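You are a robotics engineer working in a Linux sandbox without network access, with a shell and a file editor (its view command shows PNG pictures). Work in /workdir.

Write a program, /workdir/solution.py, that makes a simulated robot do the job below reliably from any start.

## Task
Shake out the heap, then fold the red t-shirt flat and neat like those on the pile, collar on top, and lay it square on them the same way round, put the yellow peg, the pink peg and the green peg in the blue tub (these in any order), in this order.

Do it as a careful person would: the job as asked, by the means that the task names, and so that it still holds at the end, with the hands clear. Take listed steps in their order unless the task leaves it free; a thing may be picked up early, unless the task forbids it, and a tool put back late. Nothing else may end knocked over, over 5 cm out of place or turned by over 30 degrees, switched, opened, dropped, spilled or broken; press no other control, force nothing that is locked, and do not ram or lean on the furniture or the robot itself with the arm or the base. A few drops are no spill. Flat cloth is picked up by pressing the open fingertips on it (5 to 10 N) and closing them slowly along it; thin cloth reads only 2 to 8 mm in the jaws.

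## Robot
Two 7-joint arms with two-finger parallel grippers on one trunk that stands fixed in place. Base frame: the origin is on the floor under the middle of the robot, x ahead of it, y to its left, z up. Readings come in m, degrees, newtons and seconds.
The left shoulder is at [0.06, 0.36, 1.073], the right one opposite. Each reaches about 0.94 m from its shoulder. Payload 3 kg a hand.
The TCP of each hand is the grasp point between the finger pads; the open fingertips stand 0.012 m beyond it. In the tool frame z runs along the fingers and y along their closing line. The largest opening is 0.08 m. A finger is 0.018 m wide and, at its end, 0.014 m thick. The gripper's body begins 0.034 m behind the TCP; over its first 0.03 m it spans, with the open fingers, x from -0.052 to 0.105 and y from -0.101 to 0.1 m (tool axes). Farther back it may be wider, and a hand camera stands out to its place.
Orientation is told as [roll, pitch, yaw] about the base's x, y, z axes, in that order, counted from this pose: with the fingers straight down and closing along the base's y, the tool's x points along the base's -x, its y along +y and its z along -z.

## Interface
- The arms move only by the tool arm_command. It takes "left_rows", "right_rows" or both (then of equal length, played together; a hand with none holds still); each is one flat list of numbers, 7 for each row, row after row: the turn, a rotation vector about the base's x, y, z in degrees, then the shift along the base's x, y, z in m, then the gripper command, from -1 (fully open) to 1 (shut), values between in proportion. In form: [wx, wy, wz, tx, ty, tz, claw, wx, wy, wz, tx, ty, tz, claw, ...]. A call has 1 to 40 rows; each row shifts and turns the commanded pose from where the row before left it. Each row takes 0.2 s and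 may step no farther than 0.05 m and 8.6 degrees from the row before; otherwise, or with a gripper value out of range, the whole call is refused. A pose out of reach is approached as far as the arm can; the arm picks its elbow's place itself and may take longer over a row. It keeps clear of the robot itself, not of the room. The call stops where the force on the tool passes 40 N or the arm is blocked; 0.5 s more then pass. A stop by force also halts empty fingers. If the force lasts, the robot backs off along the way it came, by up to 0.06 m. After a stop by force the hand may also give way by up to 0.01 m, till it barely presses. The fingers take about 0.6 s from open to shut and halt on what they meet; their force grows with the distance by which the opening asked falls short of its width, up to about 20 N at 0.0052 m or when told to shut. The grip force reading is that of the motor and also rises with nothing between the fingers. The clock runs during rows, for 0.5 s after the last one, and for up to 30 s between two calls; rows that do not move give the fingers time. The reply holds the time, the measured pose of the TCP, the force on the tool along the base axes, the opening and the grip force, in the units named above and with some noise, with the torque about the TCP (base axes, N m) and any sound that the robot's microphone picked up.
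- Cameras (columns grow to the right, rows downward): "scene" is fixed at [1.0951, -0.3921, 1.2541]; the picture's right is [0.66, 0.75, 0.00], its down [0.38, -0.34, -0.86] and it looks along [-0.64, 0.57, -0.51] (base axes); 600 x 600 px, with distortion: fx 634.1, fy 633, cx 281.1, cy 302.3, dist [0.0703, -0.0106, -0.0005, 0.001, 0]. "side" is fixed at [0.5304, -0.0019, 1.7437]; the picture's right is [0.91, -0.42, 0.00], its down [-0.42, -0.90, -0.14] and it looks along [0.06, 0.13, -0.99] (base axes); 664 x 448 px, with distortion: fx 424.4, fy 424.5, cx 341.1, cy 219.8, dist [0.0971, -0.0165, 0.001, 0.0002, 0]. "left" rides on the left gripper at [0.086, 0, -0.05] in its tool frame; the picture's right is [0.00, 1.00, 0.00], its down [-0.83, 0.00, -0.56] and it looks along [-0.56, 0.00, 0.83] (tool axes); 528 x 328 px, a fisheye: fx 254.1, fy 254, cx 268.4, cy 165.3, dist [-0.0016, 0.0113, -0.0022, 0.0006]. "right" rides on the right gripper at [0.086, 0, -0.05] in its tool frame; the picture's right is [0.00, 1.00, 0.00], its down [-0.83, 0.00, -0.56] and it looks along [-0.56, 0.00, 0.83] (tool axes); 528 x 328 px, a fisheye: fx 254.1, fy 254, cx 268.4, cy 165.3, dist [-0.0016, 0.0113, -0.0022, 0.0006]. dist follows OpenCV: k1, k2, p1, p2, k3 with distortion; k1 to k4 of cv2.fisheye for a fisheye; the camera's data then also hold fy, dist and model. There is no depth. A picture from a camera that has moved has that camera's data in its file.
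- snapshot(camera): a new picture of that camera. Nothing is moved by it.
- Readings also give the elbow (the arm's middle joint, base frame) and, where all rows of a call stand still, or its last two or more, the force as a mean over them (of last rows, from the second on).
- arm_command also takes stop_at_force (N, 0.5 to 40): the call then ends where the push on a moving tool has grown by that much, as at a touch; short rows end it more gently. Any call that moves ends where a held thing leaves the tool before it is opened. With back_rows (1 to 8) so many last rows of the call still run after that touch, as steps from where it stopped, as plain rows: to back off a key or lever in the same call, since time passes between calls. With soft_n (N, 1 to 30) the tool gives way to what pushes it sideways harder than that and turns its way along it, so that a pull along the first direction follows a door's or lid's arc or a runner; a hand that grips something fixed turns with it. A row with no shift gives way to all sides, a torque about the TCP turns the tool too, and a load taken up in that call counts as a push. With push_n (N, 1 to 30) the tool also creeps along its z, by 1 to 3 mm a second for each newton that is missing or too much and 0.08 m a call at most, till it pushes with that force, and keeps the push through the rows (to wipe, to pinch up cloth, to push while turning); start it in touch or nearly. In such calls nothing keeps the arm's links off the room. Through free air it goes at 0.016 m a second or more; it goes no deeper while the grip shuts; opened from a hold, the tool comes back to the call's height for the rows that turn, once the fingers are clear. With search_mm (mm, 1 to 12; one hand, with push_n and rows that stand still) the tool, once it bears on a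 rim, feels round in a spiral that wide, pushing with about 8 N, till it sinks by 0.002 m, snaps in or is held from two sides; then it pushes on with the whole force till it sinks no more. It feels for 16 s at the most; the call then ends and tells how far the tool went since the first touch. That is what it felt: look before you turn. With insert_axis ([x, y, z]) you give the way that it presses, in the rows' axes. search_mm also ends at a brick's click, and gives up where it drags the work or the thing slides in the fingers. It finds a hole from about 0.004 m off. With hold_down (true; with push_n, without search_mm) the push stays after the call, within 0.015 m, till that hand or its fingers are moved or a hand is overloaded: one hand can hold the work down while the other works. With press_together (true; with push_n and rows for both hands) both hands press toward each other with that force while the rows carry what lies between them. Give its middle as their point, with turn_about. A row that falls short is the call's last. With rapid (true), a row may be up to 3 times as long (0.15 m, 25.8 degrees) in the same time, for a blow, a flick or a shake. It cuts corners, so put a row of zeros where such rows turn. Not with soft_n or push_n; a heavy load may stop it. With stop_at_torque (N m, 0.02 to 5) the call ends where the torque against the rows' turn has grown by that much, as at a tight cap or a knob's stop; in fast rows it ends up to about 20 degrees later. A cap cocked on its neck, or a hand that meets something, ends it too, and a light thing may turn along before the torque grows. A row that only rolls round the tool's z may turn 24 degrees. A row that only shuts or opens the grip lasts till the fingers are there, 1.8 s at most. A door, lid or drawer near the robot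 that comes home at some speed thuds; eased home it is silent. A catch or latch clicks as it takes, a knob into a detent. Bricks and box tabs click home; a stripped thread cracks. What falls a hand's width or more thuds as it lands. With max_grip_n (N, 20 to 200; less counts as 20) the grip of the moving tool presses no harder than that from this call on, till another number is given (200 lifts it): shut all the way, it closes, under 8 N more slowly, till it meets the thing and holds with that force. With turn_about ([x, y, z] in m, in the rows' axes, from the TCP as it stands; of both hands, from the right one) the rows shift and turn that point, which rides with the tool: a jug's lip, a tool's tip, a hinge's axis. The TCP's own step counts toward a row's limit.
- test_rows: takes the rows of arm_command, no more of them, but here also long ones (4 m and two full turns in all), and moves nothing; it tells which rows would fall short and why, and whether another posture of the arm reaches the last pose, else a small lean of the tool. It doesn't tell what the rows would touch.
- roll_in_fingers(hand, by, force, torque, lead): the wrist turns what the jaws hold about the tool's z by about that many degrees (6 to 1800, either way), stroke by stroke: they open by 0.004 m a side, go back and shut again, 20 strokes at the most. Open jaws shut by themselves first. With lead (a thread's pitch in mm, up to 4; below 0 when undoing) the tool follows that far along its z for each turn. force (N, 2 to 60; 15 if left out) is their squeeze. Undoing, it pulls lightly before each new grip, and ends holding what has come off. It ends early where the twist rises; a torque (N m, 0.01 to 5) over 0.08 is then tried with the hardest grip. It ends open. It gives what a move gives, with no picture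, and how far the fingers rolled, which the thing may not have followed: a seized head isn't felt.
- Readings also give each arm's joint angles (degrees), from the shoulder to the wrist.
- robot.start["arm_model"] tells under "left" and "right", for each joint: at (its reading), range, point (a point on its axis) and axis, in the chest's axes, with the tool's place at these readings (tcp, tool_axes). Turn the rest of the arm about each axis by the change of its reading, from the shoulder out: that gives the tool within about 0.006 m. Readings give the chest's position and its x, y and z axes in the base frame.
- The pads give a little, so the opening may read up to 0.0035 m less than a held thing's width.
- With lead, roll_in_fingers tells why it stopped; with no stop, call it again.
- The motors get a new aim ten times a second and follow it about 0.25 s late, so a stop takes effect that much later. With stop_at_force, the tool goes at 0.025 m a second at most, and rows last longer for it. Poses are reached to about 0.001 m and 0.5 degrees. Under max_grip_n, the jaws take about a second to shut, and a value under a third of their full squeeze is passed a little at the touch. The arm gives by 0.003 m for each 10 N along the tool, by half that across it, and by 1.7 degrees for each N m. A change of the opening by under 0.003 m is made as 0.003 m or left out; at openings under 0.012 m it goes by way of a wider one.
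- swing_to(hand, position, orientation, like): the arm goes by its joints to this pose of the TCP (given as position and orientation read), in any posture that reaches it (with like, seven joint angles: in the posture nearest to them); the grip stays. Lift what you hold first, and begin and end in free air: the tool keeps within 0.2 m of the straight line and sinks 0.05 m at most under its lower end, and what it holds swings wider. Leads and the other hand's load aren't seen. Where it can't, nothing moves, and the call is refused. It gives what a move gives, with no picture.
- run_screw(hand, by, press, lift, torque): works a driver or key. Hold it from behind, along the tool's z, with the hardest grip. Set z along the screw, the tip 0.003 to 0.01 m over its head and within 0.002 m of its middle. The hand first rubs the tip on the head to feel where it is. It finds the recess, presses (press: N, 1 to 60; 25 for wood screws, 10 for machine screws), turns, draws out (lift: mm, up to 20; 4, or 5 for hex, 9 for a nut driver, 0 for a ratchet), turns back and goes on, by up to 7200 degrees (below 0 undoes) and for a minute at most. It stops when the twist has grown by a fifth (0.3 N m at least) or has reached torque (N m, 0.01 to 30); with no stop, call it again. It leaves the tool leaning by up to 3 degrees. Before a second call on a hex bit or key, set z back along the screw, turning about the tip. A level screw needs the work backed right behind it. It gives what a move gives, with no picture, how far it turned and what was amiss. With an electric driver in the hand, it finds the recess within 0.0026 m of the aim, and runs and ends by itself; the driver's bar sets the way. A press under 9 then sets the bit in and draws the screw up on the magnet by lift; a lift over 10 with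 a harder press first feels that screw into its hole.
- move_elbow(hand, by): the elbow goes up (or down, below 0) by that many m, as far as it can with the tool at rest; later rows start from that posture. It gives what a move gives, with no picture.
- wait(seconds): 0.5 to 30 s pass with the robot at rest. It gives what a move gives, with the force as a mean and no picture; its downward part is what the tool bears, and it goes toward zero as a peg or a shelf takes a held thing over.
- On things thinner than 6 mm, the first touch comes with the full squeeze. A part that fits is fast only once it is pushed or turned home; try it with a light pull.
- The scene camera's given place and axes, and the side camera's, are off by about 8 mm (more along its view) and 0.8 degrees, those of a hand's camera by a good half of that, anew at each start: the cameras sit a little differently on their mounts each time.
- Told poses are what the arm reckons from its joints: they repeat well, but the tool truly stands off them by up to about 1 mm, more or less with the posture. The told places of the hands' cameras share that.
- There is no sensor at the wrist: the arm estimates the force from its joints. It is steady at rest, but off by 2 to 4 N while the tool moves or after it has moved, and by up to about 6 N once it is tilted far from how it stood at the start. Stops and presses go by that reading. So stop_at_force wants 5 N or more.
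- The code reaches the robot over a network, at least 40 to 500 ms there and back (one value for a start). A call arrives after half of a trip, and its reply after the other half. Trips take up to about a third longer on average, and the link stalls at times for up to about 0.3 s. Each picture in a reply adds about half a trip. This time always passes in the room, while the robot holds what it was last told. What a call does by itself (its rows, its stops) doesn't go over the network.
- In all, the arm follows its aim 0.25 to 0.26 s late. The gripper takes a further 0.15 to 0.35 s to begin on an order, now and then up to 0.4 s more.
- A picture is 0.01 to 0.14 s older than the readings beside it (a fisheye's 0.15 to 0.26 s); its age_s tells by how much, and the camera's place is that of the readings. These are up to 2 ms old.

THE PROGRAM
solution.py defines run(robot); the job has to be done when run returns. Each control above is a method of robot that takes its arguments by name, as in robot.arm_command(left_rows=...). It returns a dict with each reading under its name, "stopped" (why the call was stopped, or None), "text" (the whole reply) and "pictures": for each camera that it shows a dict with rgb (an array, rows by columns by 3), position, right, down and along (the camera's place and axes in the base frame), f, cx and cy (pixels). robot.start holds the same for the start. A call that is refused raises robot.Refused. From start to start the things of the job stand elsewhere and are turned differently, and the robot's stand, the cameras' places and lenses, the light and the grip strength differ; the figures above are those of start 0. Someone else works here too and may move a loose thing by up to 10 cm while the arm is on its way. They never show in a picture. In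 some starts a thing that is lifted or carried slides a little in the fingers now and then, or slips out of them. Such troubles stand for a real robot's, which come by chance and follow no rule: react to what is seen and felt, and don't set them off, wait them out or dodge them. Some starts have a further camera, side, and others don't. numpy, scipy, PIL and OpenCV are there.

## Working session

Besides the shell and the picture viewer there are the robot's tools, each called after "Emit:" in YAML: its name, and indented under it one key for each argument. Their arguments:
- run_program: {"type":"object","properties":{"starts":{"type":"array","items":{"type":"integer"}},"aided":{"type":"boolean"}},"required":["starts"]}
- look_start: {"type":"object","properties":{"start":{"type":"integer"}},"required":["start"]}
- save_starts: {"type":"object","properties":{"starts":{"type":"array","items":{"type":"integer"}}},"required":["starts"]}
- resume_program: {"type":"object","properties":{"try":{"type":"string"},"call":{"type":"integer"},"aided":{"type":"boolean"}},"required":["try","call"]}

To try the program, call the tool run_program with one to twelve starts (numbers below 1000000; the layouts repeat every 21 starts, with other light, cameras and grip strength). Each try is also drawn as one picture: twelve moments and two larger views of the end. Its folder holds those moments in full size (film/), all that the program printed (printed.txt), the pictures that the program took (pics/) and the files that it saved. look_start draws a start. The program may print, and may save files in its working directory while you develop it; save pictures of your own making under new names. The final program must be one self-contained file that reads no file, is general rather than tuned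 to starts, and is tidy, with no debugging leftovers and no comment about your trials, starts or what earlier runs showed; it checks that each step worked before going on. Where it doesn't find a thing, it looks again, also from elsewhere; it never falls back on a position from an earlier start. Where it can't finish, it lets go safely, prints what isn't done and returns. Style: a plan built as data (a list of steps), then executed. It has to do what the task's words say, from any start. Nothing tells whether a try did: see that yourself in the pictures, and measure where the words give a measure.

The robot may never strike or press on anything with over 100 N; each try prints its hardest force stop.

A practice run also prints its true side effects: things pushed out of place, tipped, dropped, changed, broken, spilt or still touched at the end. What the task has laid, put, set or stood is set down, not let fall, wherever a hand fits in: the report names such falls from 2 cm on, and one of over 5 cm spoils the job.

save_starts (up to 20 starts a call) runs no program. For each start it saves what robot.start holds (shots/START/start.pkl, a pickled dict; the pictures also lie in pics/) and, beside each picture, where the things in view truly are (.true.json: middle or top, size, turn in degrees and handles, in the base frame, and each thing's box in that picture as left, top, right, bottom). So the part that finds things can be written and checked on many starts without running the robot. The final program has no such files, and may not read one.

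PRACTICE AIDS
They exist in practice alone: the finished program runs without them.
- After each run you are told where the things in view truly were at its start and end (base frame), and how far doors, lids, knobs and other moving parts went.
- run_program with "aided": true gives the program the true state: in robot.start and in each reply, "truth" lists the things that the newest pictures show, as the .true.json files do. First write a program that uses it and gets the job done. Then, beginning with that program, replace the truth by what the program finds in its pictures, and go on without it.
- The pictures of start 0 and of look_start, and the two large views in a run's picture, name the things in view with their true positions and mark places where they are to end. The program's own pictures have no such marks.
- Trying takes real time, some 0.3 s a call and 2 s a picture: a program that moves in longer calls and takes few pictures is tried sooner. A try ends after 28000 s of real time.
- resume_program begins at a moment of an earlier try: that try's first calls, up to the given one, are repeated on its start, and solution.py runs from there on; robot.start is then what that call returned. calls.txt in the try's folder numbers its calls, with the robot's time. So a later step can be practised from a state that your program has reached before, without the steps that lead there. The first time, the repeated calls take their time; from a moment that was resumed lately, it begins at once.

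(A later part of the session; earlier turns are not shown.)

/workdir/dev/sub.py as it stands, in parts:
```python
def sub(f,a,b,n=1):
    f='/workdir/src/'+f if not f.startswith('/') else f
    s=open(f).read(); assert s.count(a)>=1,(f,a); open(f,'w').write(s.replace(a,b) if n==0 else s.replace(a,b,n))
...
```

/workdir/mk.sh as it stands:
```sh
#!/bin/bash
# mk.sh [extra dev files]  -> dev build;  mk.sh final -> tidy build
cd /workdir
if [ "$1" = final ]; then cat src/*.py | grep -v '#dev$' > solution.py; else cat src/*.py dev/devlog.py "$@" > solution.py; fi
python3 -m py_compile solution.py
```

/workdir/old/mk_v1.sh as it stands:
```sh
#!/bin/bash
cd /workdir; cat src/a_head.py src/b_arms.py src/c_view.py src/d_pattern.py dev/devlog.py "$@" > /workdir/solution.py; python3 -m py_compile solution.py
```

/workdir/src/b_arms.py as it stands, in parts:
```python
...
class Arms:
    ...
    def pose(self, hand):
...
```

```bash
cd /workdir && cat src/g_pile.py src/h_pegs.py src/z_plan.py
```

```text
# ---------------------------------------------------------------------- pile
# The pile stands beyond the right hand's reach, and a folded shirt keeps its shape only in two
# hands. So the pile is slid nearer to take the shirt, and then back to its place.
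# A place of the pile is [x, y, heading of its collars].

PULL = 180                       # a slide's direction counts from that heading; this one is drawn by the top
LONGEST_SLIDE = {PULL: 0.16, 0: 0.14, 90: 0.34, -90: 0.34}
SLIDE_STEP = 0.015
MOST_BEND = 170.0                # degrees per metre of a push
GYRATION = (PILE_SIZE ** 2).sum() / 12
FINGER_SPAN = FULL_GAP + 0.014   # between the middles of the open fingertips
FARTHEST = 0.915                 # from its shoulder, a hand still lays a packet down


def pile_map(at):
    return polygon(rim_points(at, PILE_SIZE))


def bare_pile_in(station, views):
    """The place of the pile with nothing on it, or None."""
    mask = largest(opened(footprint(views, station.top + 0.028, station.top + 0.04, lambda view: view.colour("green")), 0.02))
    if not 0.7 < area(mask) / PILE_SIZE.prod() < 1.2:
        return None
    centre, angle, _ = rectangle(mask, 0.0)
    return np.append(centre + 0.005 * towards(angle), angle)


def top_shirt_in(station, views):
    """The place of the red shirt on the pile, or None."""
    mask = shirt_map(views, station.top + PILE_HEIGHT + 0.018)
    if not 0.7 < area(mask) / PILE_SIZE.prod() < 1.4:
        return None
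    centre, angle, _ = rectangle(mask, station.pile[2])
    return np.append(centre, angle)


def find_pile(station, near):
    """Look for the pile and chart it, with the tub and the pegs that show beside it."""
    arms, stacked = station.arms, station.under_shirt is not None
    arms.move({"right": station.aside("right")}, gaps={"right": FULL_GAP})
    finder = top_shirt_in if stacked else bare_pile_in
    station.pile = look_for(station, "left", lambda views: finder(station, views), "pile", near, yaw=0.0, height=0.38)
    if stacked:
        station.pile += station.under_shirt
    note('PILE', station.pile, truth('folded green t-shirt', station), truth('folded blue t-shirt', station))  #dev
    pile = pile_map(station.pile)
    station.chart("pile", pile, STACK_HEIGHT if stacked else PILE_HEIGHT)
    if tub_in(station, station.views) is not None:
        pegs = [peg_in(station, station.views, colour) for colour in PEGS]
        station.unchart("low things")
        station.chart("pegs", np.any([np.zeros_like(pile), *(m for m in pegs if m is not None)], axis=0), PEG_HEIGHT)
    return station.pile


def hand_at_pile(station, hand, at, side, offset, lean, roll, flip):
    """The poses that slide the pile at these places: two fingertips against its side, or one on its near edge."""
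    onward, across = towards(at[..., 2] + side), towards(at[..., 2] + side + 90)
    if side == PULL:
        xy = at[..., :2] + onward * (PILE_SIZE[0] / 2 - 0.025)
        yaw = station.arms.unwound(hand, xy, at[..., 2] - 90 + flip)
        return pose(xy, station.top + PILE_HEIGHT + TIP - 0.008, yaw, -12 * onward)
    sin, cos = np.sin(np.radians(lean)), np.cos(np.radians(lean))
    xy = at[..., :2] + across * offset - onward * (PILE_SIZE[int(side != 0)] / 2 + 0.009 + TIP * sin)
    z = station.top + 0.005 + TIP * cos + 0.009 * sin + 0.054 * np.sin(np.radians(roll))
    yaw = station.arms.unwound(hand, xy, at[..., 2] + side + flip)
    return pose(xy, z, yaw, onward * lean + across * roll * np.sign(-side or 1))


def grips_along(station, ways, side, bends, room, spare):
    """Yields, best first, a hand, its poses along these ways of the pile, and for how many places they will do."""
    stacked, heights = station.under_shirt is not None, station.heights_without("pile")
    leans = {PULL: (0,), 0: (35, 25)}.get(side, (20, 25, 14) if stacked else (5, 13, 21))
    rolls, shifts = ((0, 6), (0, 0.018, 0.034)) if abs(side) == 90 else ((0,), (0, 0.02, -0.02)[:1 + 2 * (side == 0)])
    behind = ways[:, :1] - 0.022 * (side != PULL) * np.pad(towards(ways[:, :1, 2] + side), ((0, 0), (0, 0), (0, 1)))
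    ways = np.concatenate([behind, ways], axis=1)
    for shift, lean, roll, hand, flip in itertools.product(shifts, leans, rolls, HANDS, (0, 180)):
        offset = shift * np.sign(side or 1) - GYRATION * np.radians(bends[:, None, None])
        poses = hand_at_pile(station, hand, ways, side, offset, lean, roll, flip)
        going, counts = np.arange(len(ways)), np.zeros(len(ways), int)
        for part in np.split(np.arange(ways.shape[1]), (1, 5, 11)):
            p = poses[going][:, part]
            if p.size:
                fingers = np.minimum(*(sample(room, p[..., :2] + towards(p[..., 3] + s) * FINGER_SPAN / 2) for s in (90, -90)))
                good = station.arms.reaches(hand, p, spare[going, None]) & station.clears(p, heights) & (fingers > 0.014)
                counts[going] += good.cumprod(axis=1).sum(axis=1)
                going = going[good.all(axis=1)]
        yield hand, poses, counts - 1


def next_slide(station, sides, miss, count=300):
    """The first slide (side, hand, poses, place reached) of the series that best lessens miss(place); or None.

    The series grow as a tree: for each of the sides in turn, arcs start from the places reached so far.
    """
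    rng = np.random.default_rng(0)
    room = signed_distance(np.any([mask for name, (mask, _) in station.things.items() if name != "pile"], axis=0))
    least_room = min(sample(room, rim_points(station.pile, PILE_SIZE)).min() - 0.003, 0.008)
    places, costs, firsts = station.pile[None], np.zeros(1), [None]
    for side in sides:
        order = costs.argsort()
        spread_out = order[np.unique(np.round(places[order] / (0.015, 0.015, 4)), axis=0, return_index=True)[1]]
        weights = np.exp(-(costs + miss(places))[spread_out] / 0.25)
        parents = rng.choice(spread_out, count, p=weights / weights.sum())
        parents[:count // 6] = 0
        bends = rng.uniform(-MOST_BEND, MOST_BEND, count) * rng.random(count) ** 0.5 * (side != PULL)
        lengths = np.arange(0, LONGEST_SLIDE[side], SLIDE_STEP)
        turned = bends[:, None] * lengths
        chords = (lengths * np.sinc(turned / 360))[..., None] * towards(places[parents, 2:] + turned / 2 + side)
        ways = places[parents, None] + np.dstack([chords, turned])
        clear = (sample(room, rim_points(ways, PILE_SIZE)).min(axis=2) > least_room) & (np.abs(ways[..., 2]) < 33)
        counts = np.max([n for _, _, n in grips_along(station, ways, side, bends, room, 0.003 * (parents > 0))], axis=0)
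        i, k = np.nonzero(clear.cumprod(axis=1) * (np.arange(len(lengths)) < counts[:, None]) * (lengths > 0))
        firsts += [firsts[parents[a]] or (side, ways[a:a + 1, :b + 1], bends[a:a + 1]) for a, b in zip(i, k)]
        costs = np.append(costs, costs[parents[i]] + 0.015 + 0.02 * lengths[k] + 0.0001 * np.abs(turned[i, k]))
        places = np.vstack([places, ways[i, k]])
    best = (costs + miss(places)).argmin()
    note('SERIES', len(places), places[best], costs[best], miss(places[best]))  #dev
    if firsts[best] is None:
        return None
    side, way, bend = firsts[best]
    return next((side, hand, poses[0], way[0, -1]) for hand, poses, n in grips_along(station, way, side, bend, room, np.zeros(1))
                if n[0] == way.shape[1])


def slide(station, side, hand, poses, goal):
    arms = station.arms
    note('SLIDE', side, hand, poses[0], poses[-1], 'goal', goal)  #dev
    if not all(station.leaves_room(hand, shifted(p, dz=dz), 0.03) for p in poses[[0, -1]] for dz in (0.0, 0.15)):
        arms.move({OTHER[hand]: station.aside(OTHER[hand])})
    arms.move({hand: [shifted(poses[0], dx=-0.03, dz=0.16), shifted(poses[0], dz=0.08), shifted(poses[0], dz=0.002 * (side == PULL))]},
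              speed=(0.22, 0.2, 0.1), gaps={hand: FULL_GAP})
    if side == PULL:
        arms.move({hand: arms.pose(hand)}, rest=6, push_n=10)
        arms.move({hand: arms.pose(hand) + poses[-1] - poses[0]}, speed=0.015, push_n=10)
        arms.move({hand: shifted(arms.pose(hand), dz=0.1)})
    else:
        back = shifted(poses[-1], *(-0.02 * towards(goal[2] + side)))
        arms.move({hand: [*poses[1:], back, shifted(back, dx=-0.02, dz=0.14)]}, speed=[0.05] * len(poses) + [0.15])
    find_pile(station, goal[:2])


def fetch_pile(station):
    """Slide the pile past the tub and nearer, till both hands can lay the packet on it."""
    arms = station.arms

    def out_of_reach(at):
        ends = {h: at[..., :2] + PACKET_WAY[0][0] * towards(at[..., 2]) + CLAMP_SPAN / 2 * towards(at[..., 2] + 90 * SIDE[h])
                for h in HANDS}
        farthest = np.maximum(*(np.linalg.norm(ends[h] - arms.shoulder(h)[:2], axis=-1) for h in HANDS))
        return 3 * np.maximum(farthest - FARTHEST, 0) + 0.001 * np.abs(at[..., 2] + 10)

    station.chart("packet", opened(station.shirt, 0.01), 0.035)
    find_pile(station, (station.edge + 0.35, station.lane[1] + 0.12) if station.pile is None else station.pile[:2])
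    if station.home is None:
        station.home = station.pile
    for _ in range(7):
        if None not in packet_way(station, station.pile[:2], station.pile[2], PILE_HEIGHT):
            station.unchart("packet")
            return station.look()
        found = next_slide(station, (PULL, -90, -90, PULL, -90, PULL), out_of_reach)
        if found is None:
            break
        slide(station, *found)
    raise Trouble("the pile can't be brought within reach")


def is_packet(station):
    """The packet's middle, heading and the level that it lies on, if it is whole; or None."""
    on_pile = station.pile is not None and station.shirt.any() and np.linalg.norm(middle(station.shirt) - station.pile[:2]) < 0.07
    shape = packet_shape(station, PILE_HEIGHT * on_pile)
    return (*shape, PILE_HEIGHT * on_pile) if shape and abs(wrap(shape[1])) < 35 else None


def stack(station):
    """Lift the packet by its fold and lay it on the pile."""
    centre, collar, size, level = is_packet(station)
    at = station.pile
    way = packet_way(station, at[:2], at[2], PILE_HEIGHT)
    lift_packet(station, centre - towards(collar) * (size[0] / 2 - 0.018), collar, level, 0.05, 4.0,
                (at[:2] + 0.06 * towards(at[2]), at[2], PILE_HEIGHT + 0.27))
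    lay_packet(station, way)
    station.arms.move({"right": station.aside("right")}, gaps={"right": FULL_GAP})
    station.shirt = shirt_map(station.look_over("left", at[:2], 0.0, 0.4), station.top + PILE_HEIGHT + 0.018)
    shot(station, 'stacked')  #dev
    note('STACKED', at, _spy[0].truth.get('small red t-shirt'), truth('folded green t-shirt', station))  #dev
    shape = packet_shape(station, PILE_HEIGHT)
    if shape is None:
        raise Trouble("the shirt has lost its shape")
    own = (outline(opened(station.shirt, 0.01)) - at[:2]) @ turn(at[2])[:2, :2]
    edges = np.array([own.max(axis=0), -own.min(axis=0)]) - PILE_SIZE / 2
    note('EDGES', edges.ravel())  #dev
    if np.abs(edges).max() > 0.023 or abs(wrap(shape[1] - at[2])) > 12:
        raise Trouble("the shirt does not lie square on the pile")
    station.under_shirt = at - top_shirt_in(station, station.views)
    station.chart("pile", pile_map(at), STACK_HEIGHT)


def return_pile(station):
    """Slide the pile round the tub to where it stood."""
    home = station.home

    def from_home(at):
        off = np.abs(at[..., 2] - home[2])
        return 2 * np.linalg.norm(at[..., :2] - home[:2], axis=-1) + 0.0007 * off + 0.004 * np.maximum(off - 15, 0)

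    for _ in range(7):
        found = from_home(station.pile) > 0.05 and next_slide(station, (0, 90, 0, 90, 90, 90), from_home)
        if not found:
            break
        slide(station, *found)
    if np.linalg.norm(station.pile[:2] - home[:2]) > 0.04 or abs(station.pile[2] - home[2]) > 26:
        raise Trouble("the pile is not back in its place")


def clear_lane(station):
    """Get the shirt off the pile and the pile home, if it has been fetched, and chart the lane."""
    arms = station.arms
    if station.pile is not None and np.linalg.norm(station.pile[:2] - station.home[:2]) > 0.04:
        near_pile = station.shirt & grown(pile_map(station.pile), 0.02)
        if area(near_pile) > 0.0005:
            places = MAP_XY[opened(station.shirt, 0.015)]
            xy = places[np.linalg.norm(places - middle(station.shirt) + (0.03, 0.02), axis=1).argmin()]
            arms.move({"left": station.aside("left")})
            pinch_ends(station, {"right": (arms.leaning("right", xy, station.top + sample(station.heights, [xy])[0] + 0.025, 90.0), 90.0)}, 0.07)
            place = np.array([station.edge + 0.12, station.lane[0] + 0.13])
            arms.move({"right": [holding(station, "right", *way) for way in ((xy, 0.45), (place, 0.45), (place, 0.06))]}, speed=0.15)
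            release(station, ["right"])
        find_pile(station, station.pile[:2])
        return_pile(station)
    station.find_lane()


# ---------------------------------------------------------------------- pegs

# Where each peg goes: how far along the tub from its middle, and how much higher than it lay on the table.
PEGS = {"yellow": (0.02, 0.008), "pink": (-0.02, 0.008), "green": (0.0, 0.024)}
PEG_HEIGHT = 0.018
PEG_GAP = 0.04                   # the jaws' opening on the way down to a peg


def nearest_hand(station, xy):
    return min(HANDS, key=lambda h: np.linalg.norm(xy - station.arms.shoulder(h)[:2]))


def tub_in(station, views):
    """Middle and heading of the tub's long side, or None; charts it."""
    blue = footprint(views, station.top + 0.002, station.top + TUB_HEIGHT,
                     lambda view: ndimage.binary_fill_holes(view.colour("blue")))
    mask = largest(opened(blue, 0.025))
    if not 0.75 < area(mask) / TUB_SIZE.prod() < 1.25:
        return None
    centre, angle, size = rectangle(mask, 0.0)
    note('TUB', centre, angle, size, truth('blue tub', station))  #dev
    station.chart("tub", mask, TUB_HEIGHT)
    return centre, angle if size[0] > size[1] else angle + 90


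def peg_in(station, views, colour):
    """The map of this peg, or None."""
    z = station.top + 0.6 * PEG_HEIGHT
    cloth = grown(opened(common_part(views, z, lambda view: shirt_pixels(view) | view.colour("green")), 0.022), 0.025)
    mask = common_part(views, z, lambda view: view.colour(colour)) & (MAP_XY[..., 0] > station.edge - 0.03)
    found = [m for m in pieces(grown(mask, 0.004)) if 0.0008 < area(m) < 0.006 and cloth[m].mean() < 0.6]
    return max((m for m in found if 0.04 < rectangle(m, 0.0)[2].max() < 0.13), key=area, default=None)


def look_for(station, hand, finder, what, near, yaw=None, height=0.33):
    """Look at a place, then from other sides of it, till the finder gives something."""
    for *shift, higher in ((0, 0, 0), (0, 0.12, 0.1), (0, -0.15, 0.1), (0.1, 0, 0.1)):
        found = finder(station.look_over(hand, np.add(near, shift), -90 * SIDE[hand] if yaw is None else yaw, height + higher))
        if found is not None:
            return found
    raise Trouble(f"the {what} is not to be seen")


def peg_grasp(station, hand, peg, others):
    """The pose that takes a peg across its middle, or as near to that as its neighbours allow."""
    centre, axis, _ = rectangle(peg, long_axis(peg))
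    room = signed_distance(others | (station.heights > 0) & ~grown(peg, 0.004))
    options = []
    for along in (0.0, -0.01, 0.01, -0.02, 0.02, -0.028, 0.028):
        xy = centre + along * towards(axis)
        fingers = xy + np.outer((-1, 1), towards(axis + 90)) * (PEG_GAP / 2 + 0.007)
        crowding = max(0.0, 0.016 - sample(room, fingers).min())
        options += [(cost + 30 * abs(along) + 200 * crowding, p)
                    for cost, p in station.grasp_poses(hand, xy, station.top + TIP + 0.005, axis, slack=15)]
    if not options:
        raise Trouble("no hand fits round the peg")
    return min(options, key=lambda option: option[0])[1]


def pick_peg(station, hand, colour, peg):
    """Take the peg, aiming again from close above it; returns the pose and how far off its middle that is."""
    arms, top = station.arms, station.top
    others = [peg_in(station, station.views, c) for c in PEGS if c != colour]
    crowd = np.any([np.zeros_like(peg), *(m for m in others if m is not None)], axis=0)
    p = peg_grasp(station, hand, peg, crowd)
    for _ in range(3):
        arms.move({hand: at_height(p, top + 0.14)}, rest=1)
        station.views = [station.view(hand)]
        dump('hover', station)  #dev
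        peg = peg_in(station, station.views, colour)
        if peg is None:
            raise Trouble("it has gone from where it lay")
        aimed, p = p, peg_grasp(station, hand, peg, crowd)
        if np.linalg.norm(p[:2] - aimed[:2]) < 0.015:
            break
    arms.move({hand: [at_height(p, top + 0.11), shifted(p, dz=0.025)]}, gaps={hand: PEG_GAP}, speed=0.12)
    if arms.feel(hand, p) > 0.006:
        raise Trouble("the fingers met something on the way down")
    arms.jaws({hand: 0.0})
    if arms.opening(hand) < 0.006:
        raise Trouble("the fingers closed on nothing")
    return p, (p[:2] - rectangle(peg, 0.0)[0]) @ towards(p[3])


def lower_peg(station, hand, grasp, off_middle, tub, spot):
    """Set the held peg down across the tub, so far along it and above its floor as spot says."""
    arms, top, (centre, angle) = station.arms, station.top, tub
    yaw = arms.unwound(hand, centre, wrap(angle + 90, -70 * SIDE[hand], 180))
    p = pose(centre + spot[0] * towards(angle) + off_middle * towards(yaw), grasp[2] + spot[1], yaw,
             turn(yaw - grasp[3])[:2, :2] @ grasp[4:])
    while not station.clears(p):
        p[2] += 0.002
    way = [at_height(grasp, top + 0.09), at_height(p, top + 0.09), at_height(p, top + 0.073)]
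    arms.move({hand: way}, speed=0.12)
    if arms.opening(hand) < 0.006:
        raise Trouble("it slipped out of the fingers")
    if arms.feel(hand, p) > 0.028:
        arms.move({hand: [way[1], way[0], shifted(grasp, dz=0.004)]}, speed=0.1)
        raise Trouble("it met the tub's rim")
    arms.jaws({hand: arms.opening(hand) + 0.009})


def shows_in_tub(station, tub, colour):
    inside = (np.abs((MAP_XY - tub[0]) @ turn(tub[1])[:2, :2]) < TUB_SIZE / 2 - 0.004).all(axis=-1)
    return area(inside & common_part(station.views, station.top + 0.025, lambda view: view.colour(colour))) > 0.0001


def put_peg(station, colour):
    arms = station.arms
    tub = np.array([station.edge + 0.12, station.lane[1] + 0.08]), 0.0
    hand = nearest_hand(station, tub[0])
    arms.move({OTHER[hand]: station.aside(OTHER[hand]), hand: at_height(arms.pose(hand), station.top + 0.33)},
              gaps={hand: FULL_GAP})
    for _ in range(7):
        tub = look_for(station, hand, lambda views: tub_in(station, views), "tub", tub[0] + (0.0, 0.05))
        peg = peg_in(station, station.views, colour)
        if shows_in_tub(station, tub, colour) and (peg is None or np.linalg.norm(middle(peg) - tub[0]) < 0.05):
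            return
        if peg is None:
            peg = look_for(station, hand, lambda views: peg_in(station, views, colour), colour + " peg", tub[0] + (0.0, 0.15))
        note('PEG', colour, rectangle(peg, long_axis(peg)), truth(colour + ' peg', station))  #dev
        if np.linalg.norm(middle(peg) - tub[0]) < 0.045:
            return
        try:
            lower_peg(station, hand, *pick_peg(station, hand, colour, peg), tub, PEGS[colour])
        except Trouble as trouble:
            print(f"The {colour} peg needs another go: {trouble}")
            arms.jaws({hand: min(arms.opening(hand) + 0.012, PEG_GAP)})
        arms.move({hand: at_height(arms.pose(hand), station.top + 0.12)})
        arms.gap[hand] = FULL_GAP
    raise Trouble(f"the {colour} peg is not in the tub")


# ---------------------------------------------------------------------- plan

# needs tells from the last look whether the shirt is as the step wants it; that checks the step before.
Step = collections.namedtuple("Step", "name act needs", defaults=[None])

PLAN = [
    Step("find the table and the heap", survey),
    Step("shake out the heap", shake_out),
    Step("spread the shirt out", spread, needs=is_drawn_out),
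    Step("fold its sides under", fold_sides, needs=flat_side),
    Step("fold it in half", fold_in_half, needs=strip_shape),
    Step("bring the pile within reach", fetch_pile, needs=is_packet),
    Step("lay the shirt on the pile", stack, needs=is_packet),
    Step("slide the pile back to its place", return_pile),
    *(Step(f"put the {colour} peg in the tub", functools.partial(put_peg, colour=colour)) for colour in PEGS),
]
MOST_SETBACKS = 8
MOST_GOES = 2                    # at a step that needs something, before the shirt is shaken out anew


def step_to_resume(station, index, goes):
    """After a setback: let go, look, and find the latest step up to this one that can be begun."""
    if station.lane is not None:
        let_go(station)
    if PLAN[index].needs:
        station.look()
    while PLAN[index].needs and (goes[index] >= MOST_GOES or not PLAN[index].needs(station)):
        index -= 1
    return index


def run(robot):
    robot = Spy(robot)  #dev
    station, goes = Station(robot), collections.Counter()
    index, setbacks, troubled = 0, 0, False
    while index < len(PLAN) and setbacks <= MOST_SETBACKS:
        try:
            if troubled:
                index, troubled = step_to_resume(station, index, goes), False
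            step = PLAN[index]
            note('STEP', step.name, robot.t)  #dev
            if step.needs is None:
                goes.clear()
            elif not step.needs(station):
                raise Trouble("the shirt does not lie as this step needs")
            goes[index] += 1
            step.act(station)
            index += 1
        except (Trouble, robot.Refused) as trouble:
            print(f"Setback at '{PLAN[index].name}': {trouble}")
            note('SETBACK', PLAN[index].name, trouble)  #dev
            setbacks, troubled = setbacks + 1, True
    with contextlib.suppress(Trouble, robot.Refused):
        if station.lane is not None:
            let_go(station)
    print("Not done: " + "; ".join(step.name for step in PLAN[index:]) if index < len(PLAN) else "Done.")
    shot(station, 'end')  #dev
```

```bash
cd /workdir; cat dev/devlog.py dev/fake.py dev/lib.py dev/sub.py dev/show.sh dev/mont.py
```

```text
import time, pickle, traceback
_log=open('log.txt','w'); _t0=time.time(); _n=[0]; _spy=[None]
np.set_printoptions(precision=3,suppress=True,linewidth=200)
def note(*a): print(*a,file=_log,flush=True)
def truth(name,st):
    t=_spy[0].truth.get(name)
    if t is None: return None
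    return 'truly', turn(-st.arms.frame)@t['centre'], t.get('yaw',0)-st.arms.frame
class Spy:
    def __init__(s,r): s.r=r; s.start=r.start; s.Refused=r.Refused; s.n=0; s.truth={t['name']:t for t in r.start.get('truth',[])}; s.t=r.start['time_s']; _spy[0]=s
    def __getattr__(s,name):
        def f(**k):
            r=getattr(s.r,name)(**k); s.n+=1
            s.truth.update({t['name']:t for t in r.get('truth',[])})
            if 'left_position' in r:
                s.t=r['time_s']
                o={a:b for a,b in k.items() if 'rows' not in a}
                note(f"  #{s.n} t={r['time_s']} w={time.time()-_t0:.0f} {o or ''}",*[f"{h[0].upper()}{np.array(r[h+'_position'])}{np.array(r[h+'_orientation']).round().astype(int)}F{np.array(r[h+'_force'])} {r[h+'_finger_gap']*1000:.1f}mm {r[h+'_grip_force']}N" for h in HANDS if h+'_rows' in k or name!='arm_command'],(r['stopped'] or '')[:120], r['text'].split('time_s')[0][:240].strip() if not r['stopped'] else '')
            return r
        return f
    def own(s):
        t=s.truth.get('small red t-shirt')
        return None if t is None else np.array(t['own_corners']+[t['neck']])
def shot(st,tag):
    _n[0]+=1; v=st.robot.snapshot(camera='scene')['pictures']['scene']; cv2.imwrite(f'v{_n[0]:02d}_{tag}.jpg',v['rgb'][...,::-1])
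def dump(tag,st,mask=None):
    _n[0]+=1; name=f'v{_n[0]:02d}_{tag}'; views=st.views; z=st.top+0.006; own=_spy[0].own()
    if own is not None: own=own@turn(st.arms.frame)
    note('DUMP',name,'call',_spy[0].n,'' if mask is None else f'area {area(mask):.4f}')
    pickle.dump(dict(views=[v.picture for v in views],clear=[np.packbits(v.clear) for v in views],z=z,frame=st.arms.frame,own=own,truth=_spy[0].truth,edge=st.edge,lane=st.lane),open(name+'.pkl','wb'))
    acc=np.zeros((*MAP_XY.shape[:2],3)); W=np.zeros(MAP_XY.shape[:2])+1e-9
    for v in views:
        rgb,c=v.from_above(z,v.picture['rgb'],v.clear); w=c/(np.linalg.norm(MAP_XY-v.position[:2],axis=2)**2+0.05)**6
        acc+=rgb*w[...,None]; W+=w
    im=np.ascontiguousarray((acc/W[...,None]).astype(np.uint8)[...,::-1])
    if mask is not None and mask.any(): cv2.polylines(im,[cell_of(outline(mask)).astype(np.int32)],True,(255,255,255),1)
    cv2.drawContours(im,cv2.findContours((st.heights>0).astype(np.uint8),cv2.RETR_LIST,cv2.CHAIN_APPROX_NONE)[0],-1,(0,200,255),1)
    if own is not None and mask is not None:
        for p in own: cv2.circle(im,tuple(int(x) for x in cell_of(np.array(p))),4,(255,255,0),1)
    cv2.imwrite(name+'.jpg',im[50:400,190:720][::-1,::-1])
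"""dry run: a robot that just integrates the rows and returns saved pictures"""
import pickle,sys,json,runpy,os,numpy as np
from scipy.spatial.transform import Rotation as Rot
class Fake:
    class Refused(Exception): pass
    def __init__(s,n):
        s.start=pickle.load(open(f'/workdir/shots/{n}/start.pkl','rb')); s.start['truth']=json.load(open(f'/workdir/shots/{n}/pics/000_side.true.json'))['things']; s.s=dict(s.start)
    def arm_command(s,**k):
        for h in('left','right'):
            if h+'_rows' in k:
                r=np.array(k[h+'_rows']).reshape(-1,7); m=3 if k.get('rapid') else 1
                assert len(r)<=40 and np.linalg.norm(r[:,:3],axis=1).max()<=8.6*m and np.linalg.norm(r[:,3:6],axis=1).max()<=0.05*m and abs(r[:,6]).max()<=1,r
                R=Rot.from_euler('xyz',s.s[h+'_orientation'],degrees=True)
                for w in r: R=Rot.from_rotvec(w[:3],degrees=True)*R
                s.s[h+'_orientation']=R.as_euler('xyz',degrees=True); s.s[h+'_position']=np.array(s.s[h+'_position'])+r[:,3:6].sum(0); s.s[h+'_finger_gap']=max(0.008,(1-r[-1,6])*0.04); n=len(r)
        s.s['stopped']=None
        for h in('left','right'):
            if 'stop_at_force' in k and s.s[h+'_position'][2]<0.752: s.s[h+'_position'][2]=0.752; s.s['stopped']='as much as was asked'
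        s.s['time_s']=round(s.s['time_s']+n*.2+.7,1)
        return dict(s.s)
    def wait(s,seconds): return dict(s.s)
    def snapshot(s,camera): return {'pictures':s.start['pictures']}
os.makedirs('/tmp/fake',exist_ok=True); os.chdir('/tmp/fake')
runpy.run_path('/workdir/solution.py')['run'](Fake(int(sys.argv[1])))
import pickle,glob,re,os,time
for _f in sorted(glob.glob('/workdir/src/[a-y]_*.py')): exec(compile(open(_f).read(),_f,'exec'))
np.set_printoptions(precision=3,suppress=True,linewidth=200)
def note(*a): pass
def dump(*a): pass
def truth(*a): pass
def shot(*a): pass
def load(f,frame=0):
    d=pickle.load(open(f,'rb')); vs=[]
    for p,c in zip(d['views'],d['clear']):
        v=View(p,d.get('frame',frame)); v.clear=np.unpackbits(c)[:v.clear.size].reshape(v.clear.shape)>0; vs.append(v)
    return vs,d['z']
class NoRobot:
    start={h+'_finger_gap':0.08 for h in HANDS}
def station_of(f):
    d=pickle.load(open(f,'rb')); st=Station(NoRobot()); st.views,z=load(f); st.top=z-0.006; st.edge=d.get('edge') or 0.512; st.lane=d.get('lane'); st.arms.frame=d.get('frame',0); st.truth=d.get('truth'); st.own=d.get('own')
    return st
def top(views,z):
    acc=np.zeros((*MAP_XY.shape[:2],3)); W=np.zeros(MAP_XY.shape[:2])+1e-9
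    for v in views:
        rgb,c=v.from_above(z,v.picture['rgb'],v.clear); w=c/(np.linalg.norm(MAP_XY-v.position[:2],axis=2)**2+0.05)**6
        acc+=rgb*w[...,None]; W+=w
    return np.ascontiguousarray((acc/W[...,None]).astype(np.uint8)[...,::-1])
def sheet(ims,cols,out='/workdir/dev/m.jpg'):
    ims=list(ims)
    while len(ims)%cols: ims.append(np.zeros_like(ims[0]))
    cv2.imwrite(out,np.vstack([np.hstack(ims[i:i+cols]) for i in range(0,len(ims),cols)]))
def sub(f,a,b,n=1):
    f='/workdir/src/'+f if not f.startswith('/') else f
    s=open(f).read(); assert s.count(a)>=1,(f,a); open(f,'w').write(s.replace(a,b) if n==0 else s.replace(a,b,n))
def cut(f,a,b,new):
    """replace from the start of a up to (not including) b"""
    f='/workdir/src/'+f; s=open(f).read(); i=s.index(a); k=len(s) if b is None else s.index(b,i+1); open(f,'w').write(s[:i]+new+s[k:])
#!/bin/bash
# show.sh RUN cols width [film frames...]
cd /workdir; rm -f dev/m.jpg; r=$1; c=$2; w=$3; shift 3; f=$(ls runs/$r*/v*.jpg 2>/dev/null)
for k in "$@"; do f="$f $(ls runs/$r*/film/$k*)"; done
python3 dev/mont.py $c $w $f; date
import sys,cv2,numpy as np
def mont(files,out,cols=3,w=600,h=None):
    ims=[]
    for f in files:
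        im=cv2.imread(f) if isinstance(f,str) else f
        hh=h or int(w*0.7)
        k=min(w/im.shape[1],hh/im.shape[0]); im=cv2.resize(im,None,fx=k,fy=k,interpolation=cv2.INTER_AREA if k<1 else cv2.INTER_CUBIC)
        c=np.zeros((hh,w,3),np.uint8); c[:im.shape[0],:im.shape[1]]=im[:hh,:w]
        if isinstance(f,str): cv2.putText(c,f.replace('runs/','').replace('pics/','').replace('.png',''),(3,14),0,0.5,(0,255,255),1)
        ims.append(c)
    while len(ims)%cols: ims.append(np.zeros_like(ims[0]))
    cv2.imwrite(out,np.vstack([np.hstack(ims[i:i+cols]) for i in range(0,len(ims),cols)]))
if __name__=='__main__':
    mont(sys.argv[3:],'/workdir/dev/m.jpg',int(sys.argv[1]),int(sys.argv[2]))
```

```bash
cd /workdir && ./mk.sh && time python3 dev/fake.py 19; tail -30 /tmp/fake/log.txt | cut -c1-220; ls shots
```

```text
STEP find the table and the heap 0.0
0
1
10
11
12
13
14
15
16
17
18
19
2
20
21
22
23
24
25
26
27
28
29
3
30
31
32
33
34
35
36
37
38
39
4
5
6
7
8
9Traceback (most recent call last):
  File "/workdir/dev/fake.py", line 24, in <module>
    runpy.run_path('/workdir/solution.py')['run'](Fake(int(sys.argv[1])))
    ~~~~~~~~~~~~~~~~~~~~~~~~~~~~~~~~~~~~~~~~~~~~~^^^^^^^^^^^^^^^^^^^^^^^^
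  File "/workdir/solution.py", line 1459, in run
    step.act(station)
    ~~~~~~~~^^^^^^^^^
  File "/workdir/solution.py", line 664, in survey
    station.find_table()
    ~~~~~~~~~~~~~~~~~~^^
  File "/workdir/solution.py", line 620, in find_table
    arms.move({h: pose((0.42, 0.22 * SIDE[h]), self.top + 0.46, 0.0) for h in HANDS},
    ~~~~~~~~~^^^^^^^^^^^^^^^^^^^^^^^^^^^^^^^^^^^^^^^^^^^^^^^^^^^^^^^^^^^^^^^^^^^^^^^^
              gaps=dict.fromkeys(HANDS, FULL_GAP), rest=1)
              ^^^^^^^^^^^^^^^^^^^^^^^^^^^^^^^^^^^^^^^^^^^^
  File "/workdir/solution.py", line 191, in move
    ways = {h: [self.pose(h), *np.atleast_2d(w)] for h, w in ways.items()}
                ~~~~~~~~~^^^
  File "/workdir/solution.py", line 173, in pose
    return pose(xyz, xyz[2], self.unwound(hand, xyz, heading(upright[:, 0])), lean)
  File "/workdir/solution.py", line 63, in pose
    p[..., :2], p[..., 2], p[..., 3], p[..., 4:] = xy, z, yaw, lean
    ~^^^^^^^^^
ValueError: could not broadcast input array from shape (3,) into shape (2,)

real	0m0.898s
user	0m0.914s
sys	0m0.096s
```

```bash
cd /workdir && python3 - <<'E'
exec(open('dev/sub.py').read())
sub('b_arms.py','return pose(xyz, xyz[2], self.unwound','return pose(xyz[:2], xyz[2], self.unwound')
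E
./mk.sh && time python3 dev/fake.py 19; tail -30 /tmp/fake/log.txt | cut -c1-220
```

```text
Setback at 'shake out the heap': the shirt does not hang open
Setback at 'shake out the heap': the shirt does not hang open
Setback at 'shake out the heap': the shirt does not hang open
Setback at 'shake out the heap': the shirt does not hang open
Setback at 'shake out the heap': the shirt does not hang open
Setback at 'shake out the heap': the shirt does not hang open
Setback at 'shake out the heap': the shirt does not hang open
Setback at 'shake out the heap': the shirt does not hang open
Setback at 'shake out the heap': the shirt does not hang open
Not done: shake out the heap; spread the shirt out; fold its sides under; fold it in half; bring the pile within reach; lay the shirt on the pile; slide the pile back to its place; put the yellow peg in the tub; put the pink peg in the tub; put the green peg in the tub
  #672 t=1501.6 w=24  L[0.781 0.267 0.82 ][  0   0 -90]F[0. 0. 0.] 8.0mm 0.1N R[ 0.781 -0.263  0.82 ][ 0  0 60]F[0. 0. 0.] 8.0mm 0.1N  
  #673 t=1502.5 w=24  R[ 0.781 -0.263  0.82 ][ 0  0 60]F[0. 0. 0.] 40.0mm 0.1N  
  #674 t=1504.0 w=24  R[ 0.781 -0.263  0.92 ][ 0  0 60]F[0. 0. 0.] 40.0mm 0.1N  
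  #675 t=1506.1 w=24  R[ 0.671 -0.212  1.17 ][ 0  0 90]F[0. 0. 0.] 80.0mm 0.1N  
DUMP v64_look call 676 area 0.0374
TAKE right [ 0.854 -0.078  0.752 70.094 18.352 12.498] 100.09424551869924
  #677 t=1509.4 w=24  R[ 0.854 -0.078  0.764][-13 -18  72]F[0. 0. 0.] 60.0mm 0.1N  
  #678 t=1511.1 w=24 {'stop_at_force': 6} R[ 0.854 -0.078  0.752][-13 -18  72]F[0. 0. 0.] 60.0mm 0.1N  
  #679 t=1512.8 w=24 {'push_n': 7} R[ 0.854 -0.078  0.752][-13 -18  72]F[0. 0. 0.] 8.0mm 0.1N  
  #680 t=1516.3 w=24  L[0.631 0.158 1.2  ][ 12  -4 -90]F[0. 0. 0.] 8.0mm 0.1N R[ 0.631 -0.182  1.2  ][ -9 -10  61]F[0. 0. 0.] 8.0mm 0.1N  
  #681 t=1522.8 w=24 {'stop_at_force': 5} L[0.631 0.298 1.2  ][ 12  -4 -90]F[0. 0. 0.] 8.0mm 0.1N R[ 0.631 -0.322  1.2  ][ -9 -10  61]F[0. 0. 0.] 8.0mm 0.1N  
  #682 t=1523.7 w=24  L[0.631 0.283 1.2  ][ 13  -2 -90]F[0. 0. 0.] 8.0mm 0.1N R[ 0.631 -0.307  1.2  ][-11  -7  61]F[0. 0. 0.] 8.0mm 0.1N  
  #683 t=1525.6 w=25 {'rapid': True} L[0.631 0.283 1.2  ][ 13  -2 -90]F[0. 0. 0.] 8.0mm 0.1N R[ 0.631 -0.307  1.2  ][-11  -7  61]F[0. 0. 0.] 8.0mm 0.1N  
HANG 0.59 [[ 0.846 -0.005  0.741]
 [ 0.774 -0.014  0.741]
 [ 0.718  0.089  0.741]
 [ 0.822 -0.086  0.741]
 [ 0.683  0.013  0.745]]
  #684 t=1530.5 w=25  L[0.781 0.239 0.82 ][  0   0 -90]F[0. 0. 0.] 8.0mm 0.1N R[ 0.781 -0.291  0.82 ][ 0  0 60]F[0. 0. 0.] 8.0mm 0.1N  
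  #685 t=1531.4 w=25  L[0.781 0.239 0.82 ][  0   0 -90]F[0. 0. 0.] 40.0mm 0.1N  
  #686 t=1532.9 w=25  L[0.781 0.239 0.92 ][  0   0 -90]F[0. 0. 0.] 40.0mm 0.1N  
  #687 t=1535.0 w=25  L[0.671 0.188 1.17 ][  0   0 -90]F[0. 0. 0.] 80.0mm 0.1N  
DUMP v65_look call 688 area 0.0026
TAKE left [  0.695   0.042   0.752 -93.467   0.     -0.   ] -93.4667321715415
  #689 t=1538.1 w=25  L[0.695 0.042 0.764][  0   0 -93]F[0. 0. 0.] 60.0mm 0.1N  
  #690 t=1539.8 w=25 {'stop_at_force': 6} L[0.695 0.042 0.752][  0   0 -93]F[0. 0. 0.] 60.0mm 0.1N  
  #691 t=1541.5 w=25 {'push_n': 7} L[0.695 0.042 0.752][  0   0 -93]F[0. 0. 0.] 8.0mm 0.1N  
SETBACK shake out the heap the shirt does not hang open
  #692 t=1542.4 w=25  L[0.695 0.042 0.752][  0   0 -93]F[0. 0. 0.] 40.0mm 0.1N R[ 0.781 -0.291  0.82 ][ 0  0 60]F[0. 0. 0.] 40.0mm 0.1N  
  #693 t=1543.9 w=25  L[0.695 0.042 0.852][  0   0 -93]F[0. 0. 0.] 40.0mm 0.1N R[ 0.781 -0.291  0.92 ][ 0  0 60]F[0. 0. 0.] 40.0mm 0.1N  
real	0m25.476s
user	0m24.308s
sys	0m2.400s
```

```bash
cd /workdir && echo "MOST_SETBACKS=2" > dev/few.py && ./mk.sh dev/few.py
```

```text
(no output)
```

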